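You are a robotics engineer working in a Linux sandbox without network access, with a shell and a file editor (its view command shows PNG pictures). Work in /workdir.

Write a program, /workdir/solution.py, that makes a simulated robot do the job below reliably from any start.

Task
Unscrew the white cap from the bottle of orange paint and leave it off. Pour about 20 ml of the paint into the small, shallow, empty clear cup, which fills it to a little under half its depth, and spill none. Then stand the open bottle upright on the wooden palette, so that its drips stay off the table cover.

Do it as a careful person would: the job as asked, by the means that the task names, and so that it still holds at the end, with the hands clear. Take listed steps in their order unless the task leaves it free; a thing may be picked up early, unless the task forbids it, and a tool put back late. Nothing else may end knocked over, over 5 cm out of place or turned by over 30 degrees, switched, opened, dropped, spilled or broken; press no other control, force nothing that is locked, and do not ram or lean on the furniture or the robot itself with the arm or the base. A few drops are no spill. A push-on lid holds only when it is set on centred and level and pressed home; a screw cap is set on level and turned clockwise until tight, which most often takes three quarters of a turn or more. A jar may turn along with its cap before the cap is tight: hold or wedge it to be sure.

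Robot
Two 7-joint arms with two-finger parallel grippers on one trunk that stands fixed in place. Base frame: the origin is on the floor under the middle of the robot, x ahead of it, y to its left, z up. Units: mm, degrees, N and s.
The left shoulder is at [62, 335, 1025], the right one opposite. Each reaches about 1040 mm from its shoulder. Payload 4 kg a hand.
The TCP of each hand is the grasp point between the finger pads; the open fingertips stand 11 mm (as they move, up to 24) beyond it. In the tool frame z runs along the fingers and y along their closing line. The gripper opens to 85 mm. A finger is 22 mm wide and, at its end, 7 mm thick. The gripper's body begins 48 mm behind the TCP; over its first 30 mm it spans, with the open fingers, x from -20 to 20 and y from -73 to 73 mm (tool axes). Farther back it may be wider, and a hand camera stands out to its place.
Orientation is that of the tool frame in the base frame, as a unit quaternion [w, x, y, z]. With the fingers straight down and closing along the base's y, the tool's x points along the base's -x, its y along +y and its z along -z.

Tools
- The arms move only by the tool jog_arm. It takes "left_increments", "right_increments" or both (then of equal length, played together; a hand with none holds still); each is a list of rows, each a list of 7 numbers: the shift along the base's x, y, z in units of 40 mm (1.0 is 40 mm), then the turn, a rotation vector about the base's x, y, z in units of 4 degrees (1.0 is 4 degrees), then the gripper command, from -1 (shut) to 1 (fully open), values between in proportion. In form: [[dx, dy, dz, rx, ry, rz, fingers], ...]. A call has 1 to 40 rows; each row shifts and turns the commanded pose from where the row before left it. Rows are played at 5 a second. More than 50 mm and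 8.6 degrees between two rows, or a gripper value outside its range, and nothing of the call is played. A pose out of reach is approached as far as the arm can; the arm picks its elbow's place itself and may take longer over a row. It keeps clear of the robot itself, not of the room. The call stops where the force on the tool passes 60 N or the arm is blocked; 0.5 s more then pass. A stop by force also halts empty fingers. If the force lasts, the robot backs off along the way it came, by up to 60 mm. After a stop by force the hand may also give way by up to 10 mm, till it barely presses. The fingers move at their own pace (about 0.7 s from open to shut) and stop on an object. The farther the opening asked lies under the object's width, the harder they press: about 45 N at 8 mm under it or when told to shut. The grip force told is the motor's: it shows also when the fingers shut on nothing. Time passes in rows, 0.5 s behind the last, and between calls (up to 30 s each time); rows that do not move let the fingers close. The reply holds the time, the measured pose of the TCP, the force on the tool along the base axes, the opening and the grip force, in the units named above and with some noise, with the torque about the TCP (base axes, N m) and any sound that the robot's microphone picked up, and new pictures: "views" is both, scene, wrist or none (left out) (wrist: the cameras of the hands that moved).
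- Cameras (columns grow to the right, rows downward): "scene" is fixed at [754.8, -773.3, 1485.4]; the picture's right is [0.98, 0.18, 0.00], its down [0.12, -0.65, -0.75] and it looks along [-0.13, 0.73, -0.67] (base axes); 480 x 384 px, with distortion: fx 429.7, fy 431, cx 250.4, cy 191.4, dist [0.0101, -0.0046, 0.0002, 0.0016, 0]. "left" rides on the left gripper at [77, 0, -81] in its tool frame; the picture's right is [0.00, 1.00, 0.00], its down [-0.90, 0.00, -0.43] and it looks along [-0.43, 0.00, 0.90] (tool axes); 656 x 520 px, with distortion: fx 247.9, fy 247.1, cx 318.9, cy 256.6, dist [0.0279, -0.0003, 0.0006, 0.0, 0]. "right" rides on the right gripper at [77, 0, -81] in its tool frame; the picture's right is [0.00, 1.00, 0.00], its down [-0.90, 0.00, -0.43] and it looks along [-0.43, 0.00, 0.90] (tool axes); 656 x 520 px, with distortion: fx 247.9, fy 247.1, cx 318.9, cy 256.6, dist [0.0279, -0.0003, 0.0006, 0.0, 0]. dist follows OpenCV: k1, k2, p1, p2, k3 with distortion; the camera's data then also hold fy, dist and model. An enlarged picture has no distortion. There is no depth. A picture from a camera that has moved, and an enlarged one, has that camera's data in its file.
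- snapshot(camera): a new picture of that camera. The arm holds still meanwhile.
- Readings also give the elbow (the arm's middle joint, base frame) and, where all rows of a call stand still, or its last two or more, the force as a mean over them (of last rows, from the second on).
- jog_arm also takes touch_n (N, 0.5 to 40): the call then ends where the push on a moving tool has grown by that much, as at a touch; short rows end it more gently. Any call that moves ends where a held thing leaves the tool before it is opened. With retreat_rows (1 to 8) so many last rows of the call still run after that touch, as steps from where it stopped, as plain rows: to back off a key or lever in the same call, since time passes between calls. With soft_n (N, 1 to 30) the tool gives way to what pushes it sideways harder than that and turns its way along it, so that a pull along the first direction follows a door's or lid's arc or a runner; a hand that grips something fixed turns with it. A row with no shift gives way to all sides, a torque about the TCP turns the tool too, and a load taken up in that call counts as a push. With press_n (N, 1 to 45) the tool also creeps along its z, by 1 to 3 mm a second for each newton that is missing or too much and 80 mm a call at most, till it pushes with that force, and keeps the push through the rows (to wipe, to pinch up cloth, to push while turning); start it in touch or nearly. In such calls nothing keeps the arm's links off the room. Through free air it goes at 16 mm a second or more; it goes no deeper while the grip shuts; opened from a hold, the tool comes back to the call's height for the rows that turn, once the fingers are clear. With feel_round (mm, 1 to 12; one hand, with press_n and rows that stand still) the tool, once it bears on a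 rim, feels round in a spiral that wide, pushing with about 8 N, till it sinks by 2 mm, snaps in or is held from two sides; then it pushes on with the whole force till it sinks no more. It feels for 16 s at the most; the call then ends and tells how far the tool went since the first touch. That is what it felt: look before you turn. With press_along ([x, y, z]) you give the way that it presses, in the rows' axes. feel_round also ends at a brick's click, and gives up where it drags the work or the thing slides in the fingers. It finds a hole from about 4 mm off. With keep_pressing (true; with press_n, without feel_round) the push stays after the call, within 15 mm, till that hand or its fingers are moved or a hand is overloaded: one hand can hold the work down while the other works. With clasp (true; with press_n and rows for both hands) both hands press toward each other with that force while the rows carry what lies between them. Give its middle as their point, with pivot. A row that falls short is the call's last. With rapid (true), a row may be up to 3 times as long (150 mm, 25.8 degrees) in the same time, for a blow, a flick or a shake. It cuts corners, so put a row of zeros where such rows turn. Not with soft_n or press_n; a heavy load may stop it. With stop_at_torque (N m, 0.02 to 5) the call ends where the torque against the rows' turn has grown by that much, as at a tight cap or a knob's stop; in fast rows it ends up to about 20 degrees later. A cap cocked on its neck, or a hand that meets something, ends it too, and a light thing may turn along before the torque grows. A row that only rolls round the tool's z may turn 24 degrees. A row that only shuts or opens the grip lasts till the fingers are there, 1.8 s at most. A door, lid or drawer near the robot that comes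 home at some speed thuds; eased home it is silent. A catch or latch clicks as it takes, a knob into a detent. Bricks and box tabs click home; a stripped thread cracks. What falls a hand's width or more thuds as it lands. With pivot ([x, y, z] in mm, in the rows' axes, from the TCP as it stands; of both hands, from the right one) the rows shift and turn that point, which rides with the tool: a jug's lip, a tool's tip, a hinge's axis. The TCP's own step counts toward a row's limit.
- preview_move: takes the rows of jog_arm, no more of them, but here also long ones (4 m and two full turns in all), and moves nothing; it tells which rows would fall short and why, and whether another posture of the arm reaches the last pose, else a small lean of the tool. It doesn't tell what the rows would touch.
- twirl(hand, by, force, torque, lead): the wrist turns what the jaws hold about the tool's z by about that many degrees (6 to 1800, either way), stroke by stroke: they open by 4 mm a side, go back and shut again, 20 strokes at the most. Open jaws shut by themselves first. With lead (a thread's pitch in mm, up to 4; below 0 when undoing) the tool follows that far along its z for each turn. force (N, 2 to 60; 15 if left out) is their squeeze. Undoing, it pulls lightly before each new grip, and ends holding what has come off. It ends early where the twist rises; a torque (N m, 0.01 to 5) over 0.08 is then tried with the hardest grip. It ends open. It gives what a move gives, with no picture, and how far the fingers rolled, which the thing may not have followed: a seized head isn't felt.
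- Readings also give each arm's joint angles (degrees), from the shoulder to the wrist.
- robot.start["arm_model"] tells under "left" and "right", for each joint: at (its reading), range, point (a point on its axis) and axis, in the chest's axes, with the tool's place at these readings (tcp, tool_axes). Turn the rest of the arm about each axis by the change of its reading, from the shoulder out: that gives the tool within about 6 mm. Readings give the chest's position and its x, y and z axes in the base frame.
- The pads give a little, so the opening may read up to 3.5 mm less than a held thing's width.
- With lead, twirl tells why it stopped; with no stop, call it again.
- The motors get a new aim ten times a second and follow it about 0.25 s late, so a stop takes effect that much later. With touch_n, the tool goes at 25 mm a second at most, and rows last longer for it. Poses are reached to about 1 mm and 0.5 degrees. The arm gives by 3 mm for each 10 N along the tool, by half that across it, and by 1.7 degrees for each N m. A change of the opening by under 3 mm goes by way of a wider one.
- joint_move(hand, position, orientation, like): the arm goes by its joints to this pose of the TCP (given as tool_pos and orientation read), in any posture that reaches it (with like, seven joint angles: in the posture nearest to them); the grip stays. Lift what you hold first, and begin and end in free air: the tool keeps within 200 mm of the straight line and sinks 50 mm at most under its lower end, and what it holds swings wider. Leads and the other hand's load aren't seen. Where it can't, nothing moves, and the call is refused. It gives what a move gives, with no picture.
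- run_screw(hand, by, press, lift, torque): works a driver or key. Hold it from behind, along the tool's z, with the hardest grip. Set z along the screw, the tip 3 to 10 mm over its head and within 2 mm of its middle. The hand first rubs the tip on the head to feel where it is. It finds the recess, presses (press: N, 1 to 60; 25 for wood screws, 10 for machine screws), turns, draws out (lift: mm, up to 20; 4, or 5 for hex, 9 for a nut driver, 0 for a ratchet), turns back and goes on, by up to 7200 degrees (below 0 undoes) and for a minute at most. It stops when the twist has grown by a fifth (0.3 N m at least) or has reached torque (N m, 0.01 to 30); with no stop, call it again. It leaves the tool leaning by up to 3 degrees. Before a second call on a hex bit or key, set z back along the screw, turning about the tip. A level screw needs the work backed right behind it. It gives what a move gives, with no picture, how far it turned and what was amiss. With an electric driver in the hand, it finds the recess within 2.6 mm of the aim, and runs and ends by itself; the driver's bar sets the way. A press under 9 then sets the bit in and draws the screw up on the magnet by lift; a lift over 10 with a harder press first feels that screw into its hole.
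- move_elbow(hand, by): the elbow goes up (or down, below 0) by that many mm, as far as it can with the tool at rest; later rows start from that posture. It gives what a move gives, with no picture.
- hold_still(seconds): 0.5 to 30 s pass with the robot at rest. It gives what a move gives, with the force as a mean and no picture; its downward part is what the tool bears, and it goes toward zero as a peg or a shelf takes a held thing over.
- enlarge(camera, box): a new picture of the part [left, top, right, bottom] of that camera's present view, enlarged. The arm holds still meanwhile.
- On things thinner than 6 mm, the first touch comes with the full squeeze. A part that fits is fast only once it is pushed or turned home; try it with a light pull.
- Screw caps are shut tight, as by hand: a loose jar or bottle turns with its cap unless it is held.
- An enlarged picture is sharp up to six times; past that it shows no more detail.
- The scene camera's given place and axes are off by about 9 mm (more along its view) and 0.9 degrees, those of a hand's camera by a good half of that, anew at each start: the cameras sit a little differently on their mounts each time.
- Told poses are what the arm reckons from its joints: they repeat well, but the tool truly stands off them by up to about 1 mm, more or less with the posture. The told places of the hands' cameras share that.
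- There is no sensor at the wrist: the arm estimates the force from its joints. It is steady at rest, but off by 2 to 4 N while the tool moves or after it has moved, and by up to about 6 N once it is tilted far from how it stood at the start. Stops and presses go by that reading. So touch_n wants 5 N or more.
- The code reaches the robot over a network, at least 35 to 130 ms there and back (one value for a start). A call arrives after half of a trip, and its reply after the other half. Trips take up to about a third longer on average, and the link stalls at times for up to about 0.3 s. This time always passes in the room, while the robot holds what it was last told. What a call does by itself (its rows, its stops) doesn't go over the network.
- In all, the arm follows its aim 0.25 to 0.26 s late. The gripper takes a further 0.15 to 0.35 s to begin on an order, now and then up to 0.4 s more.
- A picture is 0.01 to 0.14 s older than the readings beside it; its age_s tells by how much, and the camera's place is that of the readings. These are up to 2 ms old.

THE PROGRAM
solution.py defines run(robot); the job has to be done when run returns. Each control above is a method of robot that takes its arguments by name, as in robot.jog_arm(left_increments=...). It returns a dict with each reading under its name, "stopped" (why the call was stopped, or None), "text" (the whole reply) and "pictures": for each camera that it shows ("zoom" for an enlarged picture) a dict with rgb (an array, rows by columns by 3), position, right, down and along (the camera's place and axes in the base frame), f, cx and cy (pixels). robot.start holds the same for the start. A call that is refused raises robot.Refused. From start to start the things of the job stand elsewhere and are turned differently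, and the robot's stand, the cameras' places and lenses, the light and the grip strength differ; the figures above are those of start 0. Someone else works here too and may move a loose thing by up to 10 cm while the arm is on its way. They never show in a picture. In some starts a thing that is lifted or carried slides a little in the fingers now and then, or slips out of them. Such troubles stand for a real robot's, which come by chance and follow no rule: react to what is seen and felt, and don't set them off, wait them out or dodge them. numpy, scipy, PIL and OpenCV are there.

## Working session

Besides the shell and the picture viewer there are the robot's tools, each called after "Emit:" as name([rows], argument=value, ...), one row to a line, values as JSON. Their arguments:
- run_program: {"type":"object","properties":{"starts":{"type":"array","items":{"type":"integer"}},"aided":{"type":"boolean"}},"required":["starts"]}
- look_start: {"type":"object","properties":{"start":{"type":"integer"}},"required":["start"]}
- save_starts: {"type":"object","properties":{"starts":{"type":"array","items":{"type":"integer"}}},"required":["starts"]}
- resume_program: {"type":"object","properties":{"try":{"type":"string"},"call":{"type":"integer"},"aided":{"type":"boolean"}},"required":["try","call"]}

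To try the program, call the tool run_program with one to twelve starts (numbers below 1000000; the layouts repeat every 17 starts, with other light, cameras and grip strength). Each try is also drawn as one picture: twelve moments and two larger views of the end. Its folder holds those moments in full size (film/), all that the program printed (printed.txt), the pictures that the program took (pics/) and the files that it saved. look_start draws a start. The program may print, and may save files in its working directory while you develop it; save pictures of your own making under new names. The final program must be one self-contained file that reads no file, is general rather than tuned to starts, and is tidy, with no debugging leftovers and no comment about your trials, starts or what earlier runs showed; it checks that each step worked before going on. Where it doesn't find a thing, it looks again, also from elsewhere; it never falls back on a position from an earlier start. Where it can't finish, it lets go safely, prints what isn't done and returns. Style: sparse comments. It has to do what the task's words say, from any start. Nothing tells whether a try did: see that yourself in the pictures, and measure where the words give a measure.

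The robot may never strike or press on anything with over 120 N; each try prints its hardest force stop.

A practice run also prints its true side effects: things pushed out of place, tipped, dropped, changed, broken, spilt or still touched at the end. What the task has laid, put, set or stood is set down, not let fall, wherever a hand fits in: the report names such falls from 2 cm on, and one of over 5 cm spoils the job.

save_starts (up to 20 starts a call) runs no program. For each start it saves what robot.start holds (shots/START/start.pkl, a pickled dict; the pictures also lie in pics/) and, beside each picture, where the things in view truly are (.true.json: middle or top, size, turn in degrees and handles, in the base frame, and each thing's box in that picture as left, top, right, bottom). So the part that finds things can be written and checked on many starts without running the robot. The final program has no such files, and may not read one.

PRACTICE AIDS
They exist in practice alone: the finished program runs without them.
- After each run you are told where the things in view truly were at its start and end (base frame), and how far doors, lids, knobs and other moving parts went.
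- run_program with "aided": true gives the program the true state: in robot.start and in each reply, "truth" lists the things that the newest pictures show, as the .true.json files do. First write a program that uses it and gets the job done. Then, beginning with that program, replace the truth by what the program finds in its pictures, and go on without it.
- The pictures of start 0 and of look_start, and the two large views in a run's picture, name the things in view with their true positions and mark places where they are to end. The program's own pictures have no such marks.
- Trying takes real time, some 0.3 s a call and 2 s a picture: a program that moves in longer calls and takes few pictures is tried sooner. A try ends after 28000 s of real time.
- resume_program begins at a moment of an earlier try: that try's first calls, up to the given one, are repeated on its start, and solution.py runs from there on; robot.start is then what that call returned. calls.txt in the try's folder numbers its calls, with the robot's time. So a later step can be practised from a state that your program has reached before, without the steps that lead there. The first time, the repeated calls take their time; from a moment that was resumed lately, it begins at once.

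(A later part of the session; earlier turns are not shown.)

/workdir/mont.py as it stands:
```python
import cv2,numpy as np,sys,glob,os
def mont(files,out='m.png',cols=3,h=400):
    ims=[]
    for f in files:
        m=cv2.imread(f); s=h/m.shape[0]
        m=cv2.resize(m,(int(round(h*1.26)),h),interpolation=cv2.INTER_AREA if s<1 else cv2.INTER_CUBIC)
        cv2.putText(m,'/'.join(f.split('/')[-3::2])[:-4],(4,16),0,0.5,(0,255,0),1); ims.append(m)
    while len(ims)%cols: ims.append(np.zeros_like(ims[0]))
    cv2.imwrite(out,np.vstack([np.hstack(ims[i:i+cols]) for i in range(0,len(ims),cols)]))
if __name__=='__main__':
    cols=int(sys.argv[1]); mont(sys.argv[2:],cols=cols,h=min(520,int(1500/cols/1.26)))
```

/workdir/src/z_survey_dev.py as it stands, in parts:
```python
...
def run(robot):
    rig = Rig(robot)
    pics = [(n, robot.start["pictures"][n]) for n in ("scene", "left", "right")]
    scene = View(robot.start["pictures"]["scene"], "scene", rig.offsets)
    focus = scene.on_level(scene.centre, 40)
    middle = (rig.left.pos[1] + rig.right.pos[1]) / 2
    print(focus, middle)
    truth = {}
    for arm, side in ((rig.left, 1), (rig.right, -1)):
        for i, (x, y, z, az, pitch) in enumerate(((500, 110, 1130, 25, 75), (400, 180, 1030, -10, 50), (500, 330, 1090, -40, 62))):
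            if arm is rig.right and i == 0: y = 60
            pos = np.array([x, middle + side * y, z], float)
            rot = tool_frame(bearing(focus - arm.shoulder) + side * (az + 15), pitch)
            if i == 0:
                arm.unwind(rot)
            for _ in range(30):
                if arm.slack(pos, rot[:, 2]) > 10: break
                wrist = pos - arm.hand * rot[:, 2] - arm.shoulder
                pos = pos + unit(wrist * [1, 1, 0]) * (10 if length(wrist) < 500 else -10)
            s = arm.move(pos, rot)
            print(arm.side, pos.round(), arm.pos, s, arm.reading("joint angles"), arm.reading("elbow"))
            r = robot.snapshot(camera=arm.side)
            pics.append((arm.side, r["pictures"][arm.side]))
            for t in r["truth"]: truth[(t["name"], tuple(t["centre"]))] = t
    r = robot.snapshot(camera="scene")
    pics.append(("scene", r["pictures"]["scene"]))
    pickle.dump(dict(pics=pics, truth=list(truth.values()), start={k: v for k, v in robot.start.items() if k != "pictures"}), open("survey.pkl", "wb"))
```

Emit:
run_program(starts=[0,7,15], aided=true)

```text
start 0: the program ran to its end; ended at 21 s after 15 calls; force stops 0; side effects: none; picture: runs/009_start0/film.png
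truly, at the start (base frame, mm): paint bottle middle [880.0, -79.0, 829.0], turned -34.0 degrees; portion cup middle [791.0, -3.0, 775.0], turned -156.0 degrees; paint palette middle [754.0, -315.0, 762.0], turned -47.0 degrees; white wine glass middle [592.0, 178.0, 835.0], turned 135.0 degrees; round brush middle [466.0, 291.0, 828.0], turned -45.0 degrees; small rinse cup middle [489.0, 268.0, 790.0], turned 135.0 degrees; cup lid middle [682.0, 203.0, 789.0], turned 58.0 degrees; cup of black paint middle [682.0, 203.0, 774.0], turned 58.0 degrees; cup lid middle [723.0, 149.0, 784.0], turned 22.0 degrees; small cup of black paint middle [723.0, 149.0, 771.0], turned 22.0 degrees
truly, at the end (base frame, mm): 
[616.33951601 -16.71235533 800.        ] -57.99999999999999
left [ 500.   52. 1130.] [ 500.7   52.2 1130.2] None [ 71.1  26.2  56.8  68.6 -15.1  82.7 -27.1] [ 130.1  152.1 1399.9]
left [ 400.  122. 1030.] [ 398.9  122.1 1029.6] None [ 87.3 -13.7  42.1 133.3  50.4  25.2 -55.5] [  62.1  425.9 1434.9]
left [ 500.  272. 1090.] [ 500.6  272.2 1089.3] None [116.5 -51.8  67.7  97.2  42.9  75.1  10.9] [ 214.1  618.9 1290. ]
right [ 500. -118. 1130.] [ 500.5 -118.  1129.2] None [ 78.8  29.1  81.2  76.4 -25.6  83.3 -13.4] [ 111.9 -125.9 1389. ]
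right [ 440. -235. 1030.] [ 439.1 -234.9 1029.7] None [147.1  11.2 156.1 133.3 -52.6  32.3  72.5] [-1.000e+00 -2.690e+02  1.437e+03]
right [ 500. -388. 1090.] [ 499.9 -387.8 1090.5] None [125.1 -13.7 147.9  91.6 -21.3  72.2  84.7] [ 130.2 -399.  1434.1]

start 7: the program ran to its end; ended at 20 s after 15 calls; force stops 0; side effects: none; picture: runs/009_start7/film.png
truly, at the start (base frame, mm): paint bottle middle [480.0, -342.0, 829.0], turned 108.0 degrees; portion cup middle [666.0, -540.0, 775.0], turned -30.0 degrees; paint palette middle [440.0, -750.0, 762.0], turned 90.0 degrees; round brush middle [635.0, -124.0, 828.0], turned -90.0 degrees; bottle cap middle [480.0, -342.0, 892.0], turned 108.0 degrees; small rinse cup middle [635.0, -156.0, 790.0], turned 90.0 degrees; white wine glass middle [644.0, -293.0, 835.0], turned 90.0 degrees
truly, at the end (base frame, mm): paint bottle middle [480.0, -342.0, 829.0], turned 108.0 degrees; portion cup middle [666.0, -540.0, 775.0], turned -30.0 degrees; paint palette middle [440.0, -750.0, 762.0], turned 90.0 degrees; round brush middle [635.0, -124.0, 828.0], turned -90.0 degrees; bottle cap middle [480.0, -342.0, 892.0], turned 108.0 degrees; cup lid middle [614.0, -807.0, 791.0], turned -25.0 degrees; small rinse cup middle [635.0, -156.0, 790.0], turned 90.0 degrees; sunset painting middle [865.0, -560.0, 1030.0], turned -89.0 degrees; cup of mauve paint middle [614.0, -807.0, 775.0], turned -25.0 degrees; table easel middle [863.0, -538.0, 960.0], turned -89.0 degrees; cup lid middle [751.0, -629.0, 761.0], turned 132.0 degrees; cup lid middle [757.0, -703.0, 761.0], turned -164.0 degrees; white wine glass middle [644.0, -293.0, 835.0], turned 90.0 degrees; cup lid middle [760.0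, -550.0, 761.0], turned 91.0 degrees; cup lid middle [716.0, -406.0, 784.0], turned -23.0 degrees; cup lid middle [792.0, -871.0, 851.0], turned 16.0 degrees
[ 357.16824621 -465.74244016  800.        ] -306.65
left [ 482. -173. 1130.] [ 482.9 -172.2 1128.9] None [ 66.1  45.3  52.3  32.2 -34.6  96.8  -8.4] [ 190.1   55.8 1317. ]
left [ 400. -127. 1030.] [ 399.9 -127.  1030.8] None [ 71.4  15.8  30.8 107.4 -48.7  28.4  58. ] [ 102.9  221.  1429. ]
left [ 500.   23. 1090.] [ 499.6   23.9 1090.3] None [ 39.8  25.   32.5  76.  -41.6  81.9  90.6] [ 203.2  218.9 1405. ]
right [ 500. -367. 1130.] [ 499.6 -365.5 1129.5] None [-31.7  19.3 -53.2  77.5  30.1  88.7 -83.7] [ 170.  -407.1 1423.9]
right [ 428. -496. 1030.] [ 428.4 -497.1 1030.4] None [-38.   -7.3 -15.1 130.6   7.4  17.  -12.7] [  13.1 -300.9 1442. ]
right [ 500. -637. 1090.] [ 499.3 -636.8 1090.1] None [-39.1  16.6  10.7  85.6 -28.   62.2  60.4] [ 151.  -410.8 1428.1]

start 15: the program ran to its end; ended at 20 s after 15 calls; force stops 0; side effects: none; picture: runs/009_start15/film.png
truly, at the start (base frame, mm): paint bottle middle [718.0, 112.0, 829.0], turned 56.0 degrees; portion cup middle [849.0, 56.0, 775.0], turned -139.0 degrees; paint palette middle [819.0, -276.0, 762.0], turned 133.0 degrees; round brush middle [572.0, 326.0, 828.0], turned -45.0 degrees; bottle cap middle [718.0, 112.0, 892.0], turned 56.0 degrees; small rinse cup middle [595.0, 303.0, 790.0], turned 135.0 degrees; white wine glass middle [698.0, 213.0, 835.0], turned 135.0 degrees
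truly, at the end (base frame, mm): paint bottle middle [718.0, 112.0, 829.0], turned 56.0 degrees; portion cup middle [849.0, 56.0, 775.0], turned -139.0 degrees; paint palette middle [819.0, -276.0, 762.0], turned 133.0 degrees; round brush middle [572.0, 326.0, 828.0], turned -45.0 degrees; small rinse cup middle [595.0, 303.0, 790.0], turned 135.0 degrees; white wine glass middle [698.0, 213.0, 835.0], turned 135.0 degrees; bottle cap middle [718.0, 112.0, 892.0], turned 56.0 degrees; cup lid middle [740.0, 448.0, 791.0], turned -81.0 degrees; cup of lime paint middle [740.0, 448.0, 775.0], turned -81.0 degrees; cup lid middle [788.0, 238.0, 789.0], turned 58.0 degrees; cup of black paint middle [788.0, 238.0, 774.0], turned 58.0 degrees
[642.48815567 -56.07040327 800.        ] -11.149999999999991
left [ 500.   99. 1130.] [ 499.8   98.2 1129.5] None [ 79.6  31.3  83.2  75.  -28.9  84.7  -9.1] [ 111.   112.1 1381.2]
left [ 418.  161. 1030.] [ 418.5  161.8 1030.4] None [153.9  13.5 147.3 133.5 -48.7  27.1  58.5] [ -23.9  269.9 1433. ]
left [ 500.  319. 1090.] [ 500.6  319.4 1089.3] None [132.9 -11.4 147.8  94.4 -22.5  69.5  81.3] [ 126.9  377.  1437.7]
right [ 500.  -71. 1130.] [ 500.   -70.1 1129.3] None [ 77.8  31.1  74.7  70.6 -24.1  85.2 -24.9] [ 116.9 -113.8 1382.1]
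right [ 427. -178. 1030.] [ 427.4 -179.  1029.7] None [159.4  12.5 149.1 133.  -33.7  21.3  36.3] [ -22.  -280.9 1435.2]
right [ 500. -341. 1090.] [ 499.1 -341.7 1089.4] None [128.9  -9.5 147.   96.5 -22.8  67.1  76.8] [ 115.1 -371.  1439.9]
```

```bash
cd /workdir; python3 mont.py 3 $(ls runs/009_start0/pics/*.png | tail -n 7 | head -6) $(ls runs/009_start7/pics/*.png | tail -n 7 | head -6)
```

```text
(no output)
```

View /workdir/m.png

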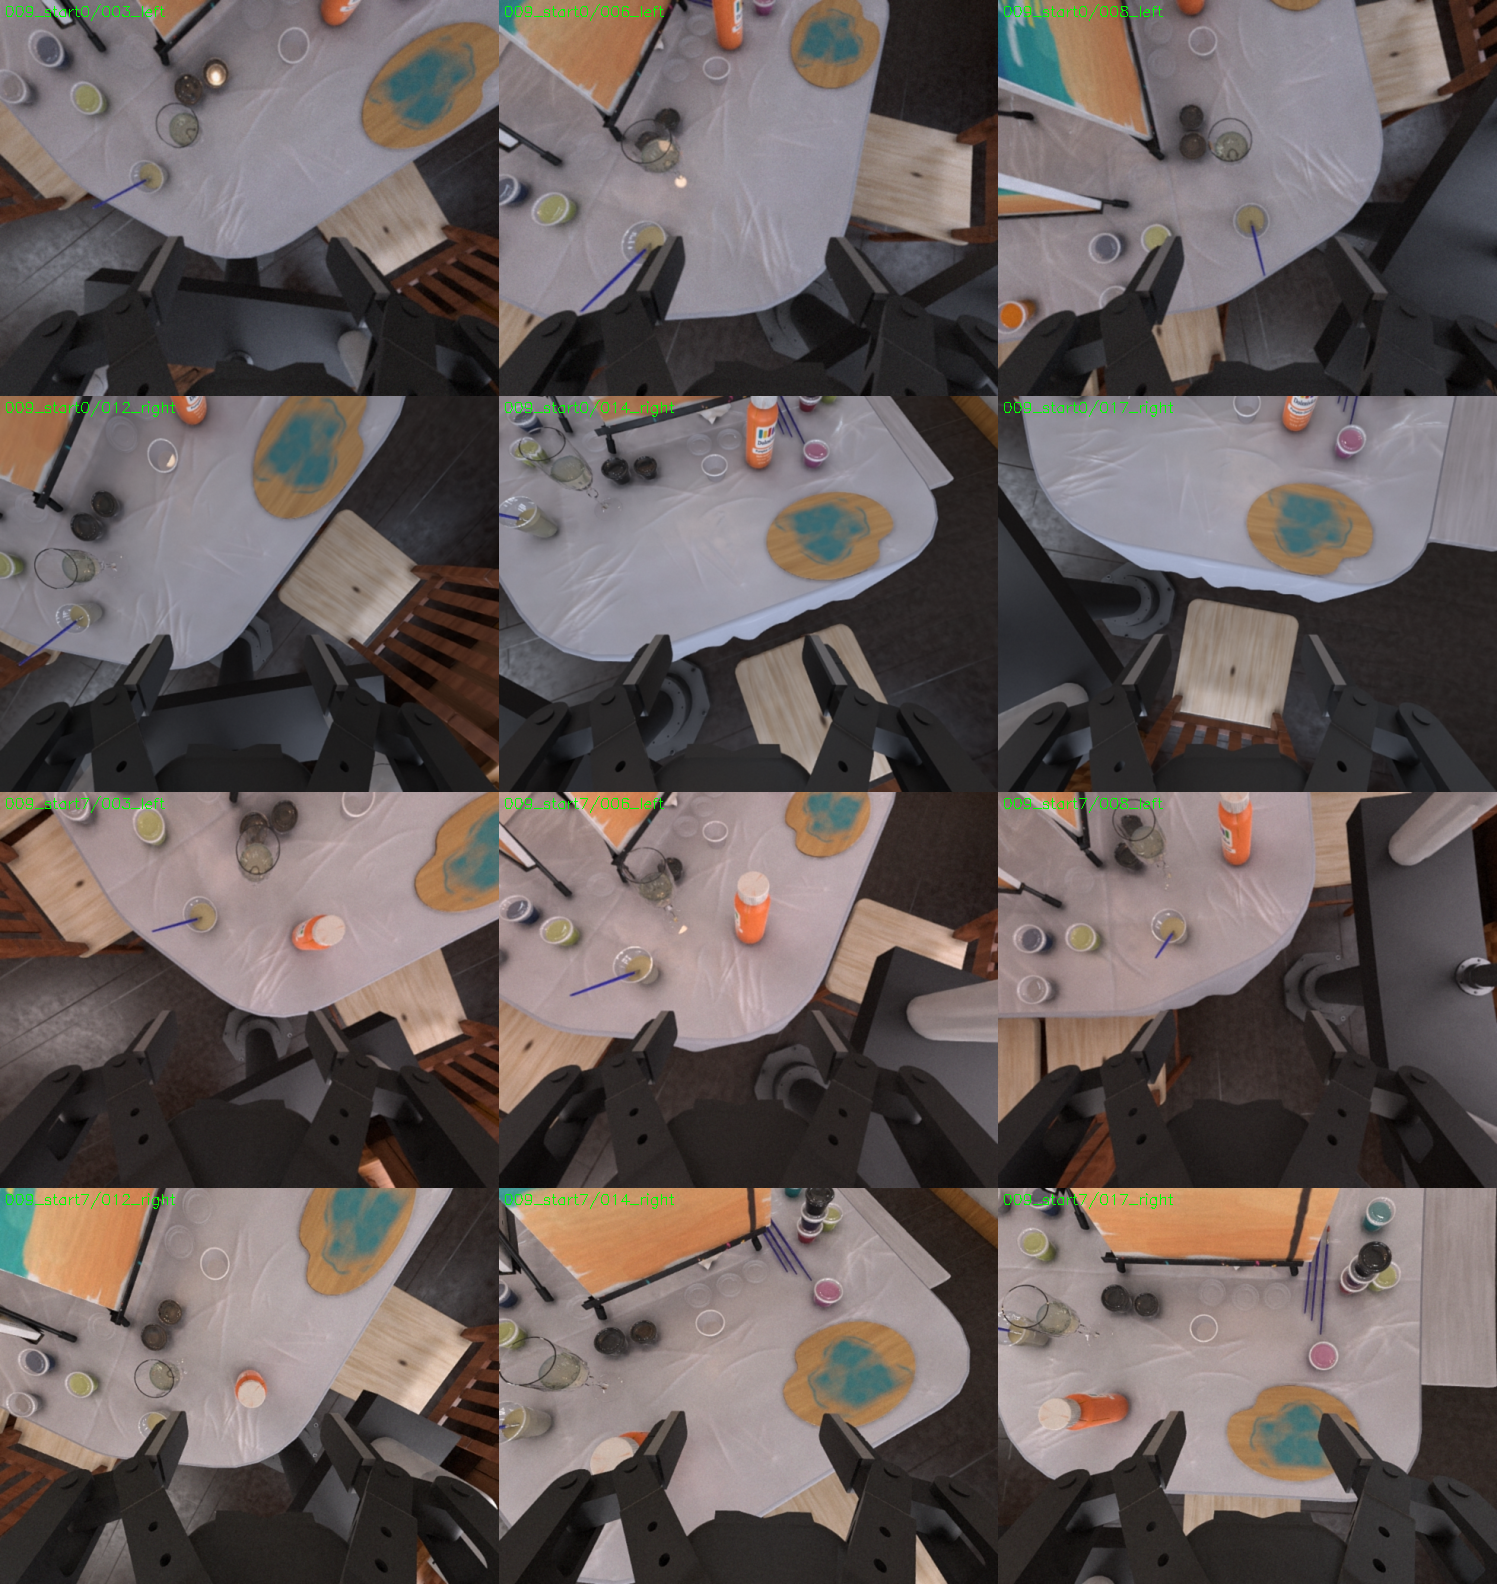

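```bash
cd /workdir; sed -i 's/((500, 110, 1130, 25, 75), (400, 180, 1030, -10, 50), (500, 330, 1090, -40, 62))/((520, 90, 1130, 25, 64), (450, 170, 1010, -15, 40), (500, 330, 1090, -45, 54))/' src/z_survey_dev.py; cat src/a_head.py src/b_arm.py src/c_view.py src/z_survey_dev.py > solution.py
```

```text
(no output)
```

Emit:
run_program(starts=[17,1,2,3,4,5,6,24,8], aided=true)

```text
start 17: the program ran to its end; ended at 21 s after 15 calls; force stops 0; side effects: none; picture: runs/010_start17/film.png
truly, at the start (base frame, mm): paint bottle middle [880.0, -79.0, 829.0], turned -34.0 degrees; portion cup middle [791.0, -3.0, 775.0], turned -156.0 degrees; paint palette middle [754.0, -315.0, 762.0], turned -47.0 degrees; white wine glass middle [592.0, 178.0, 835.0], turned 135.0 degrees; round brush middle [466.0, 291.0, 828.0], turned -45.0 degrees; small rinse cup middle [489.0, 268.0, 790.0], turned 135.0 degrees; cup lid middle [682.0, 203.0, 789.0], turned 58.0 degrees; cup of black paint middle [682.0, 203.0, 774.0], turned 58.0 degrees; cup lid middle [723.0, 149.0, 784.0], turned 22.0 degrees; small cup of black paint middle [723.0, 149.0, 771.0], turned 22.0 degrees
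truly, at the end (base frame, mm): 
[639.90542373  27.2320904  800.        ] -82.75
left [ 520.    7. 1130.] [ 520.2    7.2 1130. ] None [ 84.9  37.4  79.1  68.7 -25.   77.9 -28.4] [  93.1   72.  1354.9]
left [ 450.   87. 1010.] [ 450.5   87.3 1009.9] None [108.8   2.6  77.2 138.3  -8.9  -9.    4.6] [  62.   302.9 1444.9]
left [ 500.  247. 1090.] [ 499.9  248.3 1090.2] None [103.9 -30.7  87.  103.    5.8  52.5  45.4] [ 121.1  530.1 1389.9]
right [ 520. -143. 1130.] [ 520.2 -143.3 1129.6] None [ 88.   22.   81.8  87.  -14.7  65.2 -16.5] [  76.9 -167.  1413. ]
right [ 479. -259. 1010.] [ 480.3 -259.9 1009.5] None [138.7  -2.1 158.4 137.5 -84.9  36.5 122.9] [  82. -325. 1445.]
right [ 500. -413. 1090.] [ 499.6 -412.4 1089.7] None [118.3 -19.3 146.6  89.6 -26.4  76.5  98.2] [ 139.1 -441.  1423.1]

start 1: the program ran to its end; ended at 24 s after 15 calls; force stops 0; side effects: none; picture: runs/010_start1/film.png
truly, at the start (base frame, mm): paint bottle middle [826.0, 27.0, 829.0], turned 163.0 degrees; portion cup middle [705.0, 95.0, 775.0], turned -175.0 degrees; paint palette middle [806.0, -255.0, 762.0], turned 135.0 degrees; round brush middle [501.0, 326.0, 828.0], turned -45.0 degrees; white wine glass middle [627.0, 213.0, 835.0], turned 135.0 degrees; small rinse cup middle [524.0, 303.0, 790.0], turned 135.0 degrees; bottle cap middle [826.0, 27.0, 892.0], turned 163.0 degrees
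truly, at the end (base frame, mm): 
[630.28297872  -6.3893617  800.        ] -9.5
left [ 520.   80. 1130.] [ 519.8   79.4 1129.2] None [ 88.2  30.7  83.8  80.4 -22.8  70.6 -18.5] [  78.  110. 1383.]
left [ 479.  152. 1010.] [ 479.3  152.4 1010.1] None [112.  -10.8  92.6 138.6  14.9  -8.4   1.3] [  98.1  393.  1439.1]
left [ 500.  320. 1090.] [ 499.5  321.3 1090.2] None [100.2 -42.1  82.2  98.4  16.7  61.9  45.8] [ 120.2  601.  1341.1]
right [ 520.  -70. 1130.] [ 519.8  -70.2 1129.7] None [ 88.8  35.5  89.7  79.  -28.8  73.8 -15.7] [  77.2  -81.  1364. ]
right [ 479. -174. 1010.] [ 478.9 -173.6 1009.8] None [ 146.3   -0.2  141.6  138.6 -106.7   19.7  124.3] [  67. -315. 1446.]
right [ 500. -340. 1090.] [ 500.6 -340.2 1089.9] None [124.7 -13.3 147.4  96.8 -30.9  70.4  93.8] [ 126.9 -397.  1435. ]

start 2: the program ran to its end; ended at 22 s after 15 calls; force stops 0; side effects: none; picture: runs/010_start2/film.png
truly, at the start (base frame, mm): paint bottle middle [689.0, -62.0, 829.0], turned 130.0 degrees; portion cup middle [565.0, 138.0, 775.0], turned 127.0 degrees; paint palette middle [806.0, -255.0, 762.0], turned 135.0 degrees; white wine glass middle [627.0, 213.0, 835.0], turned 135.0 degrees; round brush middle [501.0, 326.0, 828.0], turned -45.0 degrees; small rinse cup middle [524.0, 303.0, 790.0], turned 135.0 degrees; bottle cap middle [689.0, -62.0, 892.0], turned 130.0 degrees
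truly, at the end (base frame, mm): 
[566.08669386 -80.13630943 800.        ] -38.75
left [ 520.   51. 1130.] [ 520.1   51.5 1130.8] None [ 84.1  24.2  68.7  79.5 -14.3  66.5 -19.4] [  88.1  154.2 1406. ]
left [ 460.  129. 1010.] [ 459.7  128.  1009.5] None [111.5 -14.3  89.2 138.5  29.5  -6.5  -7.4] [ 107.   417.1 1434.1]
left [ 500.  291. 1090.] [ 499.7  292.2 1089.8] None [107.3 -46.4  80.9  95.5  20.1  66.3  46.8] [ 160.   614.1 1318.9]
right [ 520.  -99. 1130.] [ 520.7  -99.  1129.4] None [ 87.6  28.5  81.1  81.3 -17.5  69.5 -24.2] [  79.9 -124.1 1391. ]
right [ 490. -204. 1010.] [ 489.5 -204.8 1009.2] None [ 146.    -0.7  146.5  138.1 -103.3   20.7  122.5] [  70.9 -317.1 1445.9]
right [ 500. -369. 1090.] [ 500.3 -368.9 1090.7] None [119.5 -13.7 145.3  96.6 -30.3  70.1  93.7] [ 122.  -405.1 1435. ]

start 3: the program ran to its end; ended at 25 s after 15 calls; force stops 0; side effects: none; picture: runs/010_start3/film.png
truly, at the start (base frame, mm): paint bottle middle [655.0, -54.0, 829.0], turned 134.0 degrees; portion cup middle [567.0, 136.0, 775.0], turned -127.0 degrees; paint palette middle [774.0, -308.0, 762.0], turned -44.0 degrees; round brush middle [501.0, 326.0, 828.0], turned -45.0 degrees; white wine glass middle [627.0, 213.0, 835.0], turned 135.0 degrees; small rinse cup middle [524.0, 303.0, 790.0], turned 135.0 degrees; bottle cap middle [655.0, -54.0, 892.0], turned 134.0 degrees; cup lid middle [717.0, 238.0, 789.0], turned 58.0 degrees; cup of black paint middle [717.0, 238.0, 774.0], turned 58.0 degrees
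truly, at the end (base frame, mm): 
[804.39190324  65.07762895 800.        ] -64.49999999999999
left [ 520.   26. 1130.] [ 520.    25.4 1129.7] None [ 85.2  42.9  89.4  68.  -31.8  83.3 -29.5] [  96.    41.2 1329.1]
left [ 450.  106. 1010.] [ 449.3  105.6 1010.3] None [127.1   9.   97.8 138.6 -10.5  -6.5  -2.7] [  27.1  265.1 1439.1]
left [ 500.  266. 1090.] [ 500.   264.8 1090.3] None [ 107.5   -6.6  117.6  106.2  149.3  -55.8 -104.6] [  86.9  365.8 1443.1]
right [ 520. -124. 1130.] [ 520.  -123.5 1130.5] None [ 71.3  14.9  47.8  83.7   5.7  65.8 -39.9] [ 103.  -226.1 1430.1]
right [ 490. -237. 1010.] [ 489.9 -238.2 1009.4] None [ 94.3 -19.6  86.2 138.5  27.9  -3.8  -0.2] [  80.7 -464.  1423. ]
right [ 500. -394. 1090.] [ 499.7 -394.3 1089.6] None [ 95.4 -46.4  82.1  94.1  19.6  67.5  48.9] [  98.8 -627.9 1320. ]

start 4: the program ran to its end; ended at 22 s after 15 calls; force stops 0; side effects: none; picture: runs/010_start4/film.png
truly, at the start (base frame, mm): 
truly, at the end (base frame, mm): 
[601.10373444 -23.96065775 800.        ] 49.3
left [ 520.  139. 1130.] [ 520.8  140.  1129.8] None [ 89.2  23.5  85.2  87.4 -18.2  65.1 -12. ] [  73.9  156.9 1407.8]
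left [ 480.  222. 1010.] [ 479.4  222.  1009.6] None [141.6  -1.4 152.7 137.9 -89.3  31.9 122. ] [  76.9  321.  1446. ]
left [ 500.  379. 1090.] [ 500.6  379.7 1090.6] None [122.4 -17.4 147.8  91.4 -27.6  75.5  97.3] [ 139.9  424.  1427. ]
right [ 520.  -11. 1130.] [ 519.9  -10.9 1130.4] None [ 85.9  37.9  82.2  70.  -27.6  77.7 -24.4] [  90.1  -67.9 1352.9]
right [ 459. -116. 1010.] [ 458.6 -116.2 1009.6] None [ 95.2  46.4 116.3 139.6 -96.9  68.4  96.7] [  45.9  -21.1 1311.1]
right [ 500. -281. 1090.] [ 500.5 -281.4 1090. ] None [ 43.7  25.1  87.3 100.7 -59.2  91.6 110.9] [ 200.9 -211.  1402.9]

start 5: the program ran to its end; ended at 24 s after 15 calls; force stops 0; side effects: none; picture: runs/010_start5/film.png
truly, at the start (base frame, mm): 
truly, at the end (base frame, mm): paint bottle middle [751.0, 0.0, 829.0], turned 68.0 degrees; portion cup middle [747.0, -115.0, 775.0], turned 44.0 degrees; paint palette middle [841.0, -290.0, 762.0], turned 135.0 degrees; round brush middle [537.0, 291.0, 828.0], turned -45.0 degrees; small rinse cup middle [559.0, 268.0, 790.0], turned 135.0 degrees; white wine glass middle [662.0, 178.0, 835.0], turned 135.0 degrees; cup lid middle [705.0, 412.0, 791.0], turned -81.0 degrees; cup of lime paint middle [705.0, 412.0, 775.0], turned -81.0 degrees; cup lid middle [753.0, 203.0, 789.0], turned 58.0 degrees; cup of black paint middle [753.0, 203.0, 774.0], turned 58.0 degrees; bottle cap middle [751.0, 0.0, 892.0], turned 68.0 degrees; cup lid middle [793.0, 149.0, 784.0], turned 22.0 degrees
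[ 671.38049898 -148.27927699  800.        ] -43.55
left [ 520.   46. 1130.] [ 519.2   46.3 1130.1] None [ 88.2  30.4  80.7  78.9 -23.8  69.6 -14.3] [  78.   111.9 1385.1]
left [ 460.  124. 1010.] [ 460.5  124.  1009. ] None [ 142.6   -1.6  131.8  138.4 -106.2   20.9  126.7] [  74.9  322.1 1446.1]
left [ 500.  286. 1090.] [ 499.7  287.1 1089.7] None [128.  -14.8 141.4  95.7 -28.1  70.3  92.2] [ 136.9  401.8 1433. ]
right [ 520. -104. 1130.] [ 520.3 -103.7 1129.8] None [ 82.7  26.4  70.3  78.2  -8.1  71.9 -40.7] [  93.9 -140.1 1399.3]
right [ 498. -199. 1010.] [ 498.2 -199.2 1010.7] None [129.2  -0.4 117.5 138.4  24.6  -9.3 -20.8] [  70.  -318.9 1445.8]
right [ 500. -374. 1090.] [ 500.1 -374.3 1089.4] None [ 90.4 -39.1  81.6 101.5  15.9  56.8  40.4] [  72.1 -590.  1355.9]

start 6: the program ran to its end; ended at 24 s after 15 calls; force stops 0; side effects: none; picture: runs/010_start6/film.png
truly, at the start (base frame, mm): paint bottle middle [654.0, -121.0, 829.0], turned 118.0 degrees; portion cup middle [634.0, 79.0, 775.0], turned 18.0 degrees; paint palette middle [771.0, -290.0, 762.0], turned 135.0 degrees; white wine glass middle [592.0, 178.0, 835.0], turned 135.0 degrees; round brush middle [466.0, 291.0, 828.0], turned -45.0 degrees; small rinse cup middle [489.0, 268.0, 790.0], turned 135.0 degrees; bottle cap middle [654.0, -121.0, 892.0], turned 118.0 degrees; cup lid middle [682.0, 203.0, 789.0], turned 58.0 degrees; cup of black paint middle [682.0, 203.0, 774.0], turned 58.0 degrees; cup lid middle [723.0, 149.0, 784.0], turned 22.0 degrees; small cup of black paint middle [723.0, 149.0, 771.0], turned 22.0 degrees
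truly, at the end (base frame, mm): 
[720.51974783  24.56194531 800.        ] -33.0
left [ 520.   57. 1130.] [ 519.6   57.6 1130.9] None [ 87.7  36.9  88.   75.7 -27.9  76.2 -23. ] [  81.9   72.9 1357. ]
left [ 467.  127. 1010.] [ 468.   127.3 1009.2] None [135.   -0.6 111.4 139.    5.3  -9.3  -3.5] [  69.   319.1 1445.8]
left [ 500.  297. 1090.] [ 499.1  297.9 1090.1] None [ 98.3 -34.9  83.8 102.3  10.8  55.2  43.8] [ 104.9  561.  1374.2]
right [ 520.  -93. 1130.] [ 519.5  -92.4 1129.6] None [ 87.4  29.2  82.   80.7 -19.7  70.5 -21.5] [  80.1 -119.9 1389. ]
right [ 490. -199. 1010.] [ 490.2 -199.4 1010.2] None [ 145.    -1.3  145.6  138.1 -103.6   22.   124.7] [  75.1 -319.  1445.9]
right [ 500. -363. 1090.] [ 499.8 -363.9 1089.5] None [120.8 -14.2 145.6  95.9 -29.5  70.9  93.7] [ 125.8 -406.9 1434. ]

start 24: the program ran to its end; ended at 23 s after 15 calls; force stops 0; side effects: none; picture: runs/010_start24/film.png
truly, at the start (base frame, mm): paint bottle middle [480.0, -342.0, 829.0], turned 108.0 degrees; portion cup middle [666.0, -540.0, 775.0], turned -30.0 degrees; paint palette middle [440.0, -750.0, 762.0], turned 90.0 degrees; bottle cap middle [480.0, -342.0, 892.0], turned 108.0 degrees; round brush middle [635.0, -124.0, 828.0], turned -90.0 degrees; small rinse cup middle [635.0, -156.0, 790.0], turned 90.0 degrees; white wine glass middle [644.0, -292.0, 835.0], turned 90.0 degrees
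truly, at the end (base frame, mm): paint bottle middle [480.0, -342.0, 829.0], turned 108.0 degrees; portion cup middle [666.0, -540.0, 775.0], turned -30.0 degrees; paint palette middle [440.0, -750.0, 762.0], turned 90.0 degrees; bottle cap middle [480.0, -342.0, 892.0], turned 108.0 degrees; round brush middle [635.0, -124.0, 828.0], turned -90.0 degrees; sunset painting middle [865.0, -560.0, 1030.0], turned -89.0 degrees; table easel middle [864.0, -538.0, 960.0], turned -89.0 degrees; cup lid middle [615.0, -806.0, 791.0], turned -25.0 degrees; white wine glass middle [644.0, -292.0, 835.0], turned 90.0 degrees; cup lid middle [717.0, -405.0, 784.0], turned -23.0 degrees; small rinse cup middle [635.0, -156.0, 790.0], turned 90.0 degrees; cup of mauve paint middle [615.0, -806.0, 775.0], turned -25.0 degrees; cup lid middle [752.0, -629.0, 761.0], turned 132.0 degrees; cup lid middle [760.0, -549.0, 761.0], turned 91.0 degrees; small cup of black paint middle [717.0, -405.0, 771.0], turned -23.0 degrees; cup lid middle [757.0, -703.0, 761.0], turned -164.0 degrees
[ 451.72513632 -448.17510994  800.        ] -241.4
left [ 520. -151. 1130.] [ 520.4 -151.7 1130. ] None [ 76.   40.1  60.7  52.3 -31.6  76.9  -7.3] [ 135.1   65.1 1343.1]
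left [ 450.  -71. 1010.] [ 450.4  -70.5 1010.4] None [ 56.5  17.2  29.5 119.  -92.5  32.8 110.7] [ 134.9  227.1 1426.1]
left [ 500.   89. 1090.] [ 499.7   89.1 1090.4] None [ 33.6  23.3  39.4  84.5 -50.5  85.8 105.5] [ 205.1  242.  1409.9]
right [ 520. -301. 1130.] [ 520.4 -300.8 1129.8] None [ -2.7  16.3 -31.4  80.1  34.4  84.5 -87.9] [ 175.1 -342.2 1429.9]
right [ 500. -416. 1010.] [ 499.7 -416.  1009.6] None [ -23.9    1.6  -19.4  137.6  131.8   13.1 -140.1] [  67.1 -339.  1445. ]
right [ 500. -571. 1090.] [ 499.8 -571.6 1090.7] None [ -82.5   17.4  -46.7   94.4  160.6  -52.4 -117.8] [  68.1 -451.  1428.1]

start 8: the program ran to its end; ended at 23 s after 15 calls; force stops 0; side effects: none; picture: runs/010_start8/film.png
truly, at the start (base frame, mm): paint bottle middle [835.0, -47.0, 829.0], turned -24.0 degrees; portion cup middle [698.0, 54.0, 775.0], turned -45.0 degrees; paint palette middle [756.0, -262.0, 762.0], turned -46.0 degrees; round brush middle [501.0, 326.0, 828.0], turned -45.0 degrees; white wine glass middle [627.0, 213.0, 835.0], turned 135.0 degrees; small rinse cup middle [524.0, 303.0, 790.0], turned 135.0 degrees; cup lid middle [717.0, 238.0, 789.0], turned 58.0 degrees; cup of black paint middle [717.0, 238.0, 774.0], turned 58.0 degrees
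truly, at the end (base frame, mm): 
[599.83276348  41.00671484 800.        ] -4.6000000000000085
left [ 520.   85. 1130.] [ 519.9   84.8 1130.4] None [ 88.4  33.7  88.7  80.  -26.6  73.  -16.5] [  77.9   92.  1371. ]
left [ 479.  157. 1010.] [ 478.6  156.6 1009.4] None [108.3  -5.1  91.1 139.   31.9  -9.5 -20.4] [  81.1  356.3 1444.1]
left [ 500.  325. 1090.] [ 499.8  325.6 1090. ] None [102.2 -50.6  73.1  99.1  30.   65.4  31.3] [ 138.   641.8 1296. ]
right [ 520.  -65. 1130.] [ 520.8  -65.2 1130.6] None [ 88.7  33.5  87.5  79.5 -28.2  72.2 -12.5] [  77.   -92.8 1372.1]
right [ 470. -172. 1010.] [ 469.6 -172.2 1009.9] None [140.8  -0.3 140.8 138.7 -96.6  26.2 121.7] [  69.  -316.  1446.1]
right [ 500. -335. 1090.] [ 499.6 -334.9 1090.1] None [127.4 -14.9 149.   94.5 -29.7  73.2  96.3] [ 136.8 -402.9 1432. ]
```

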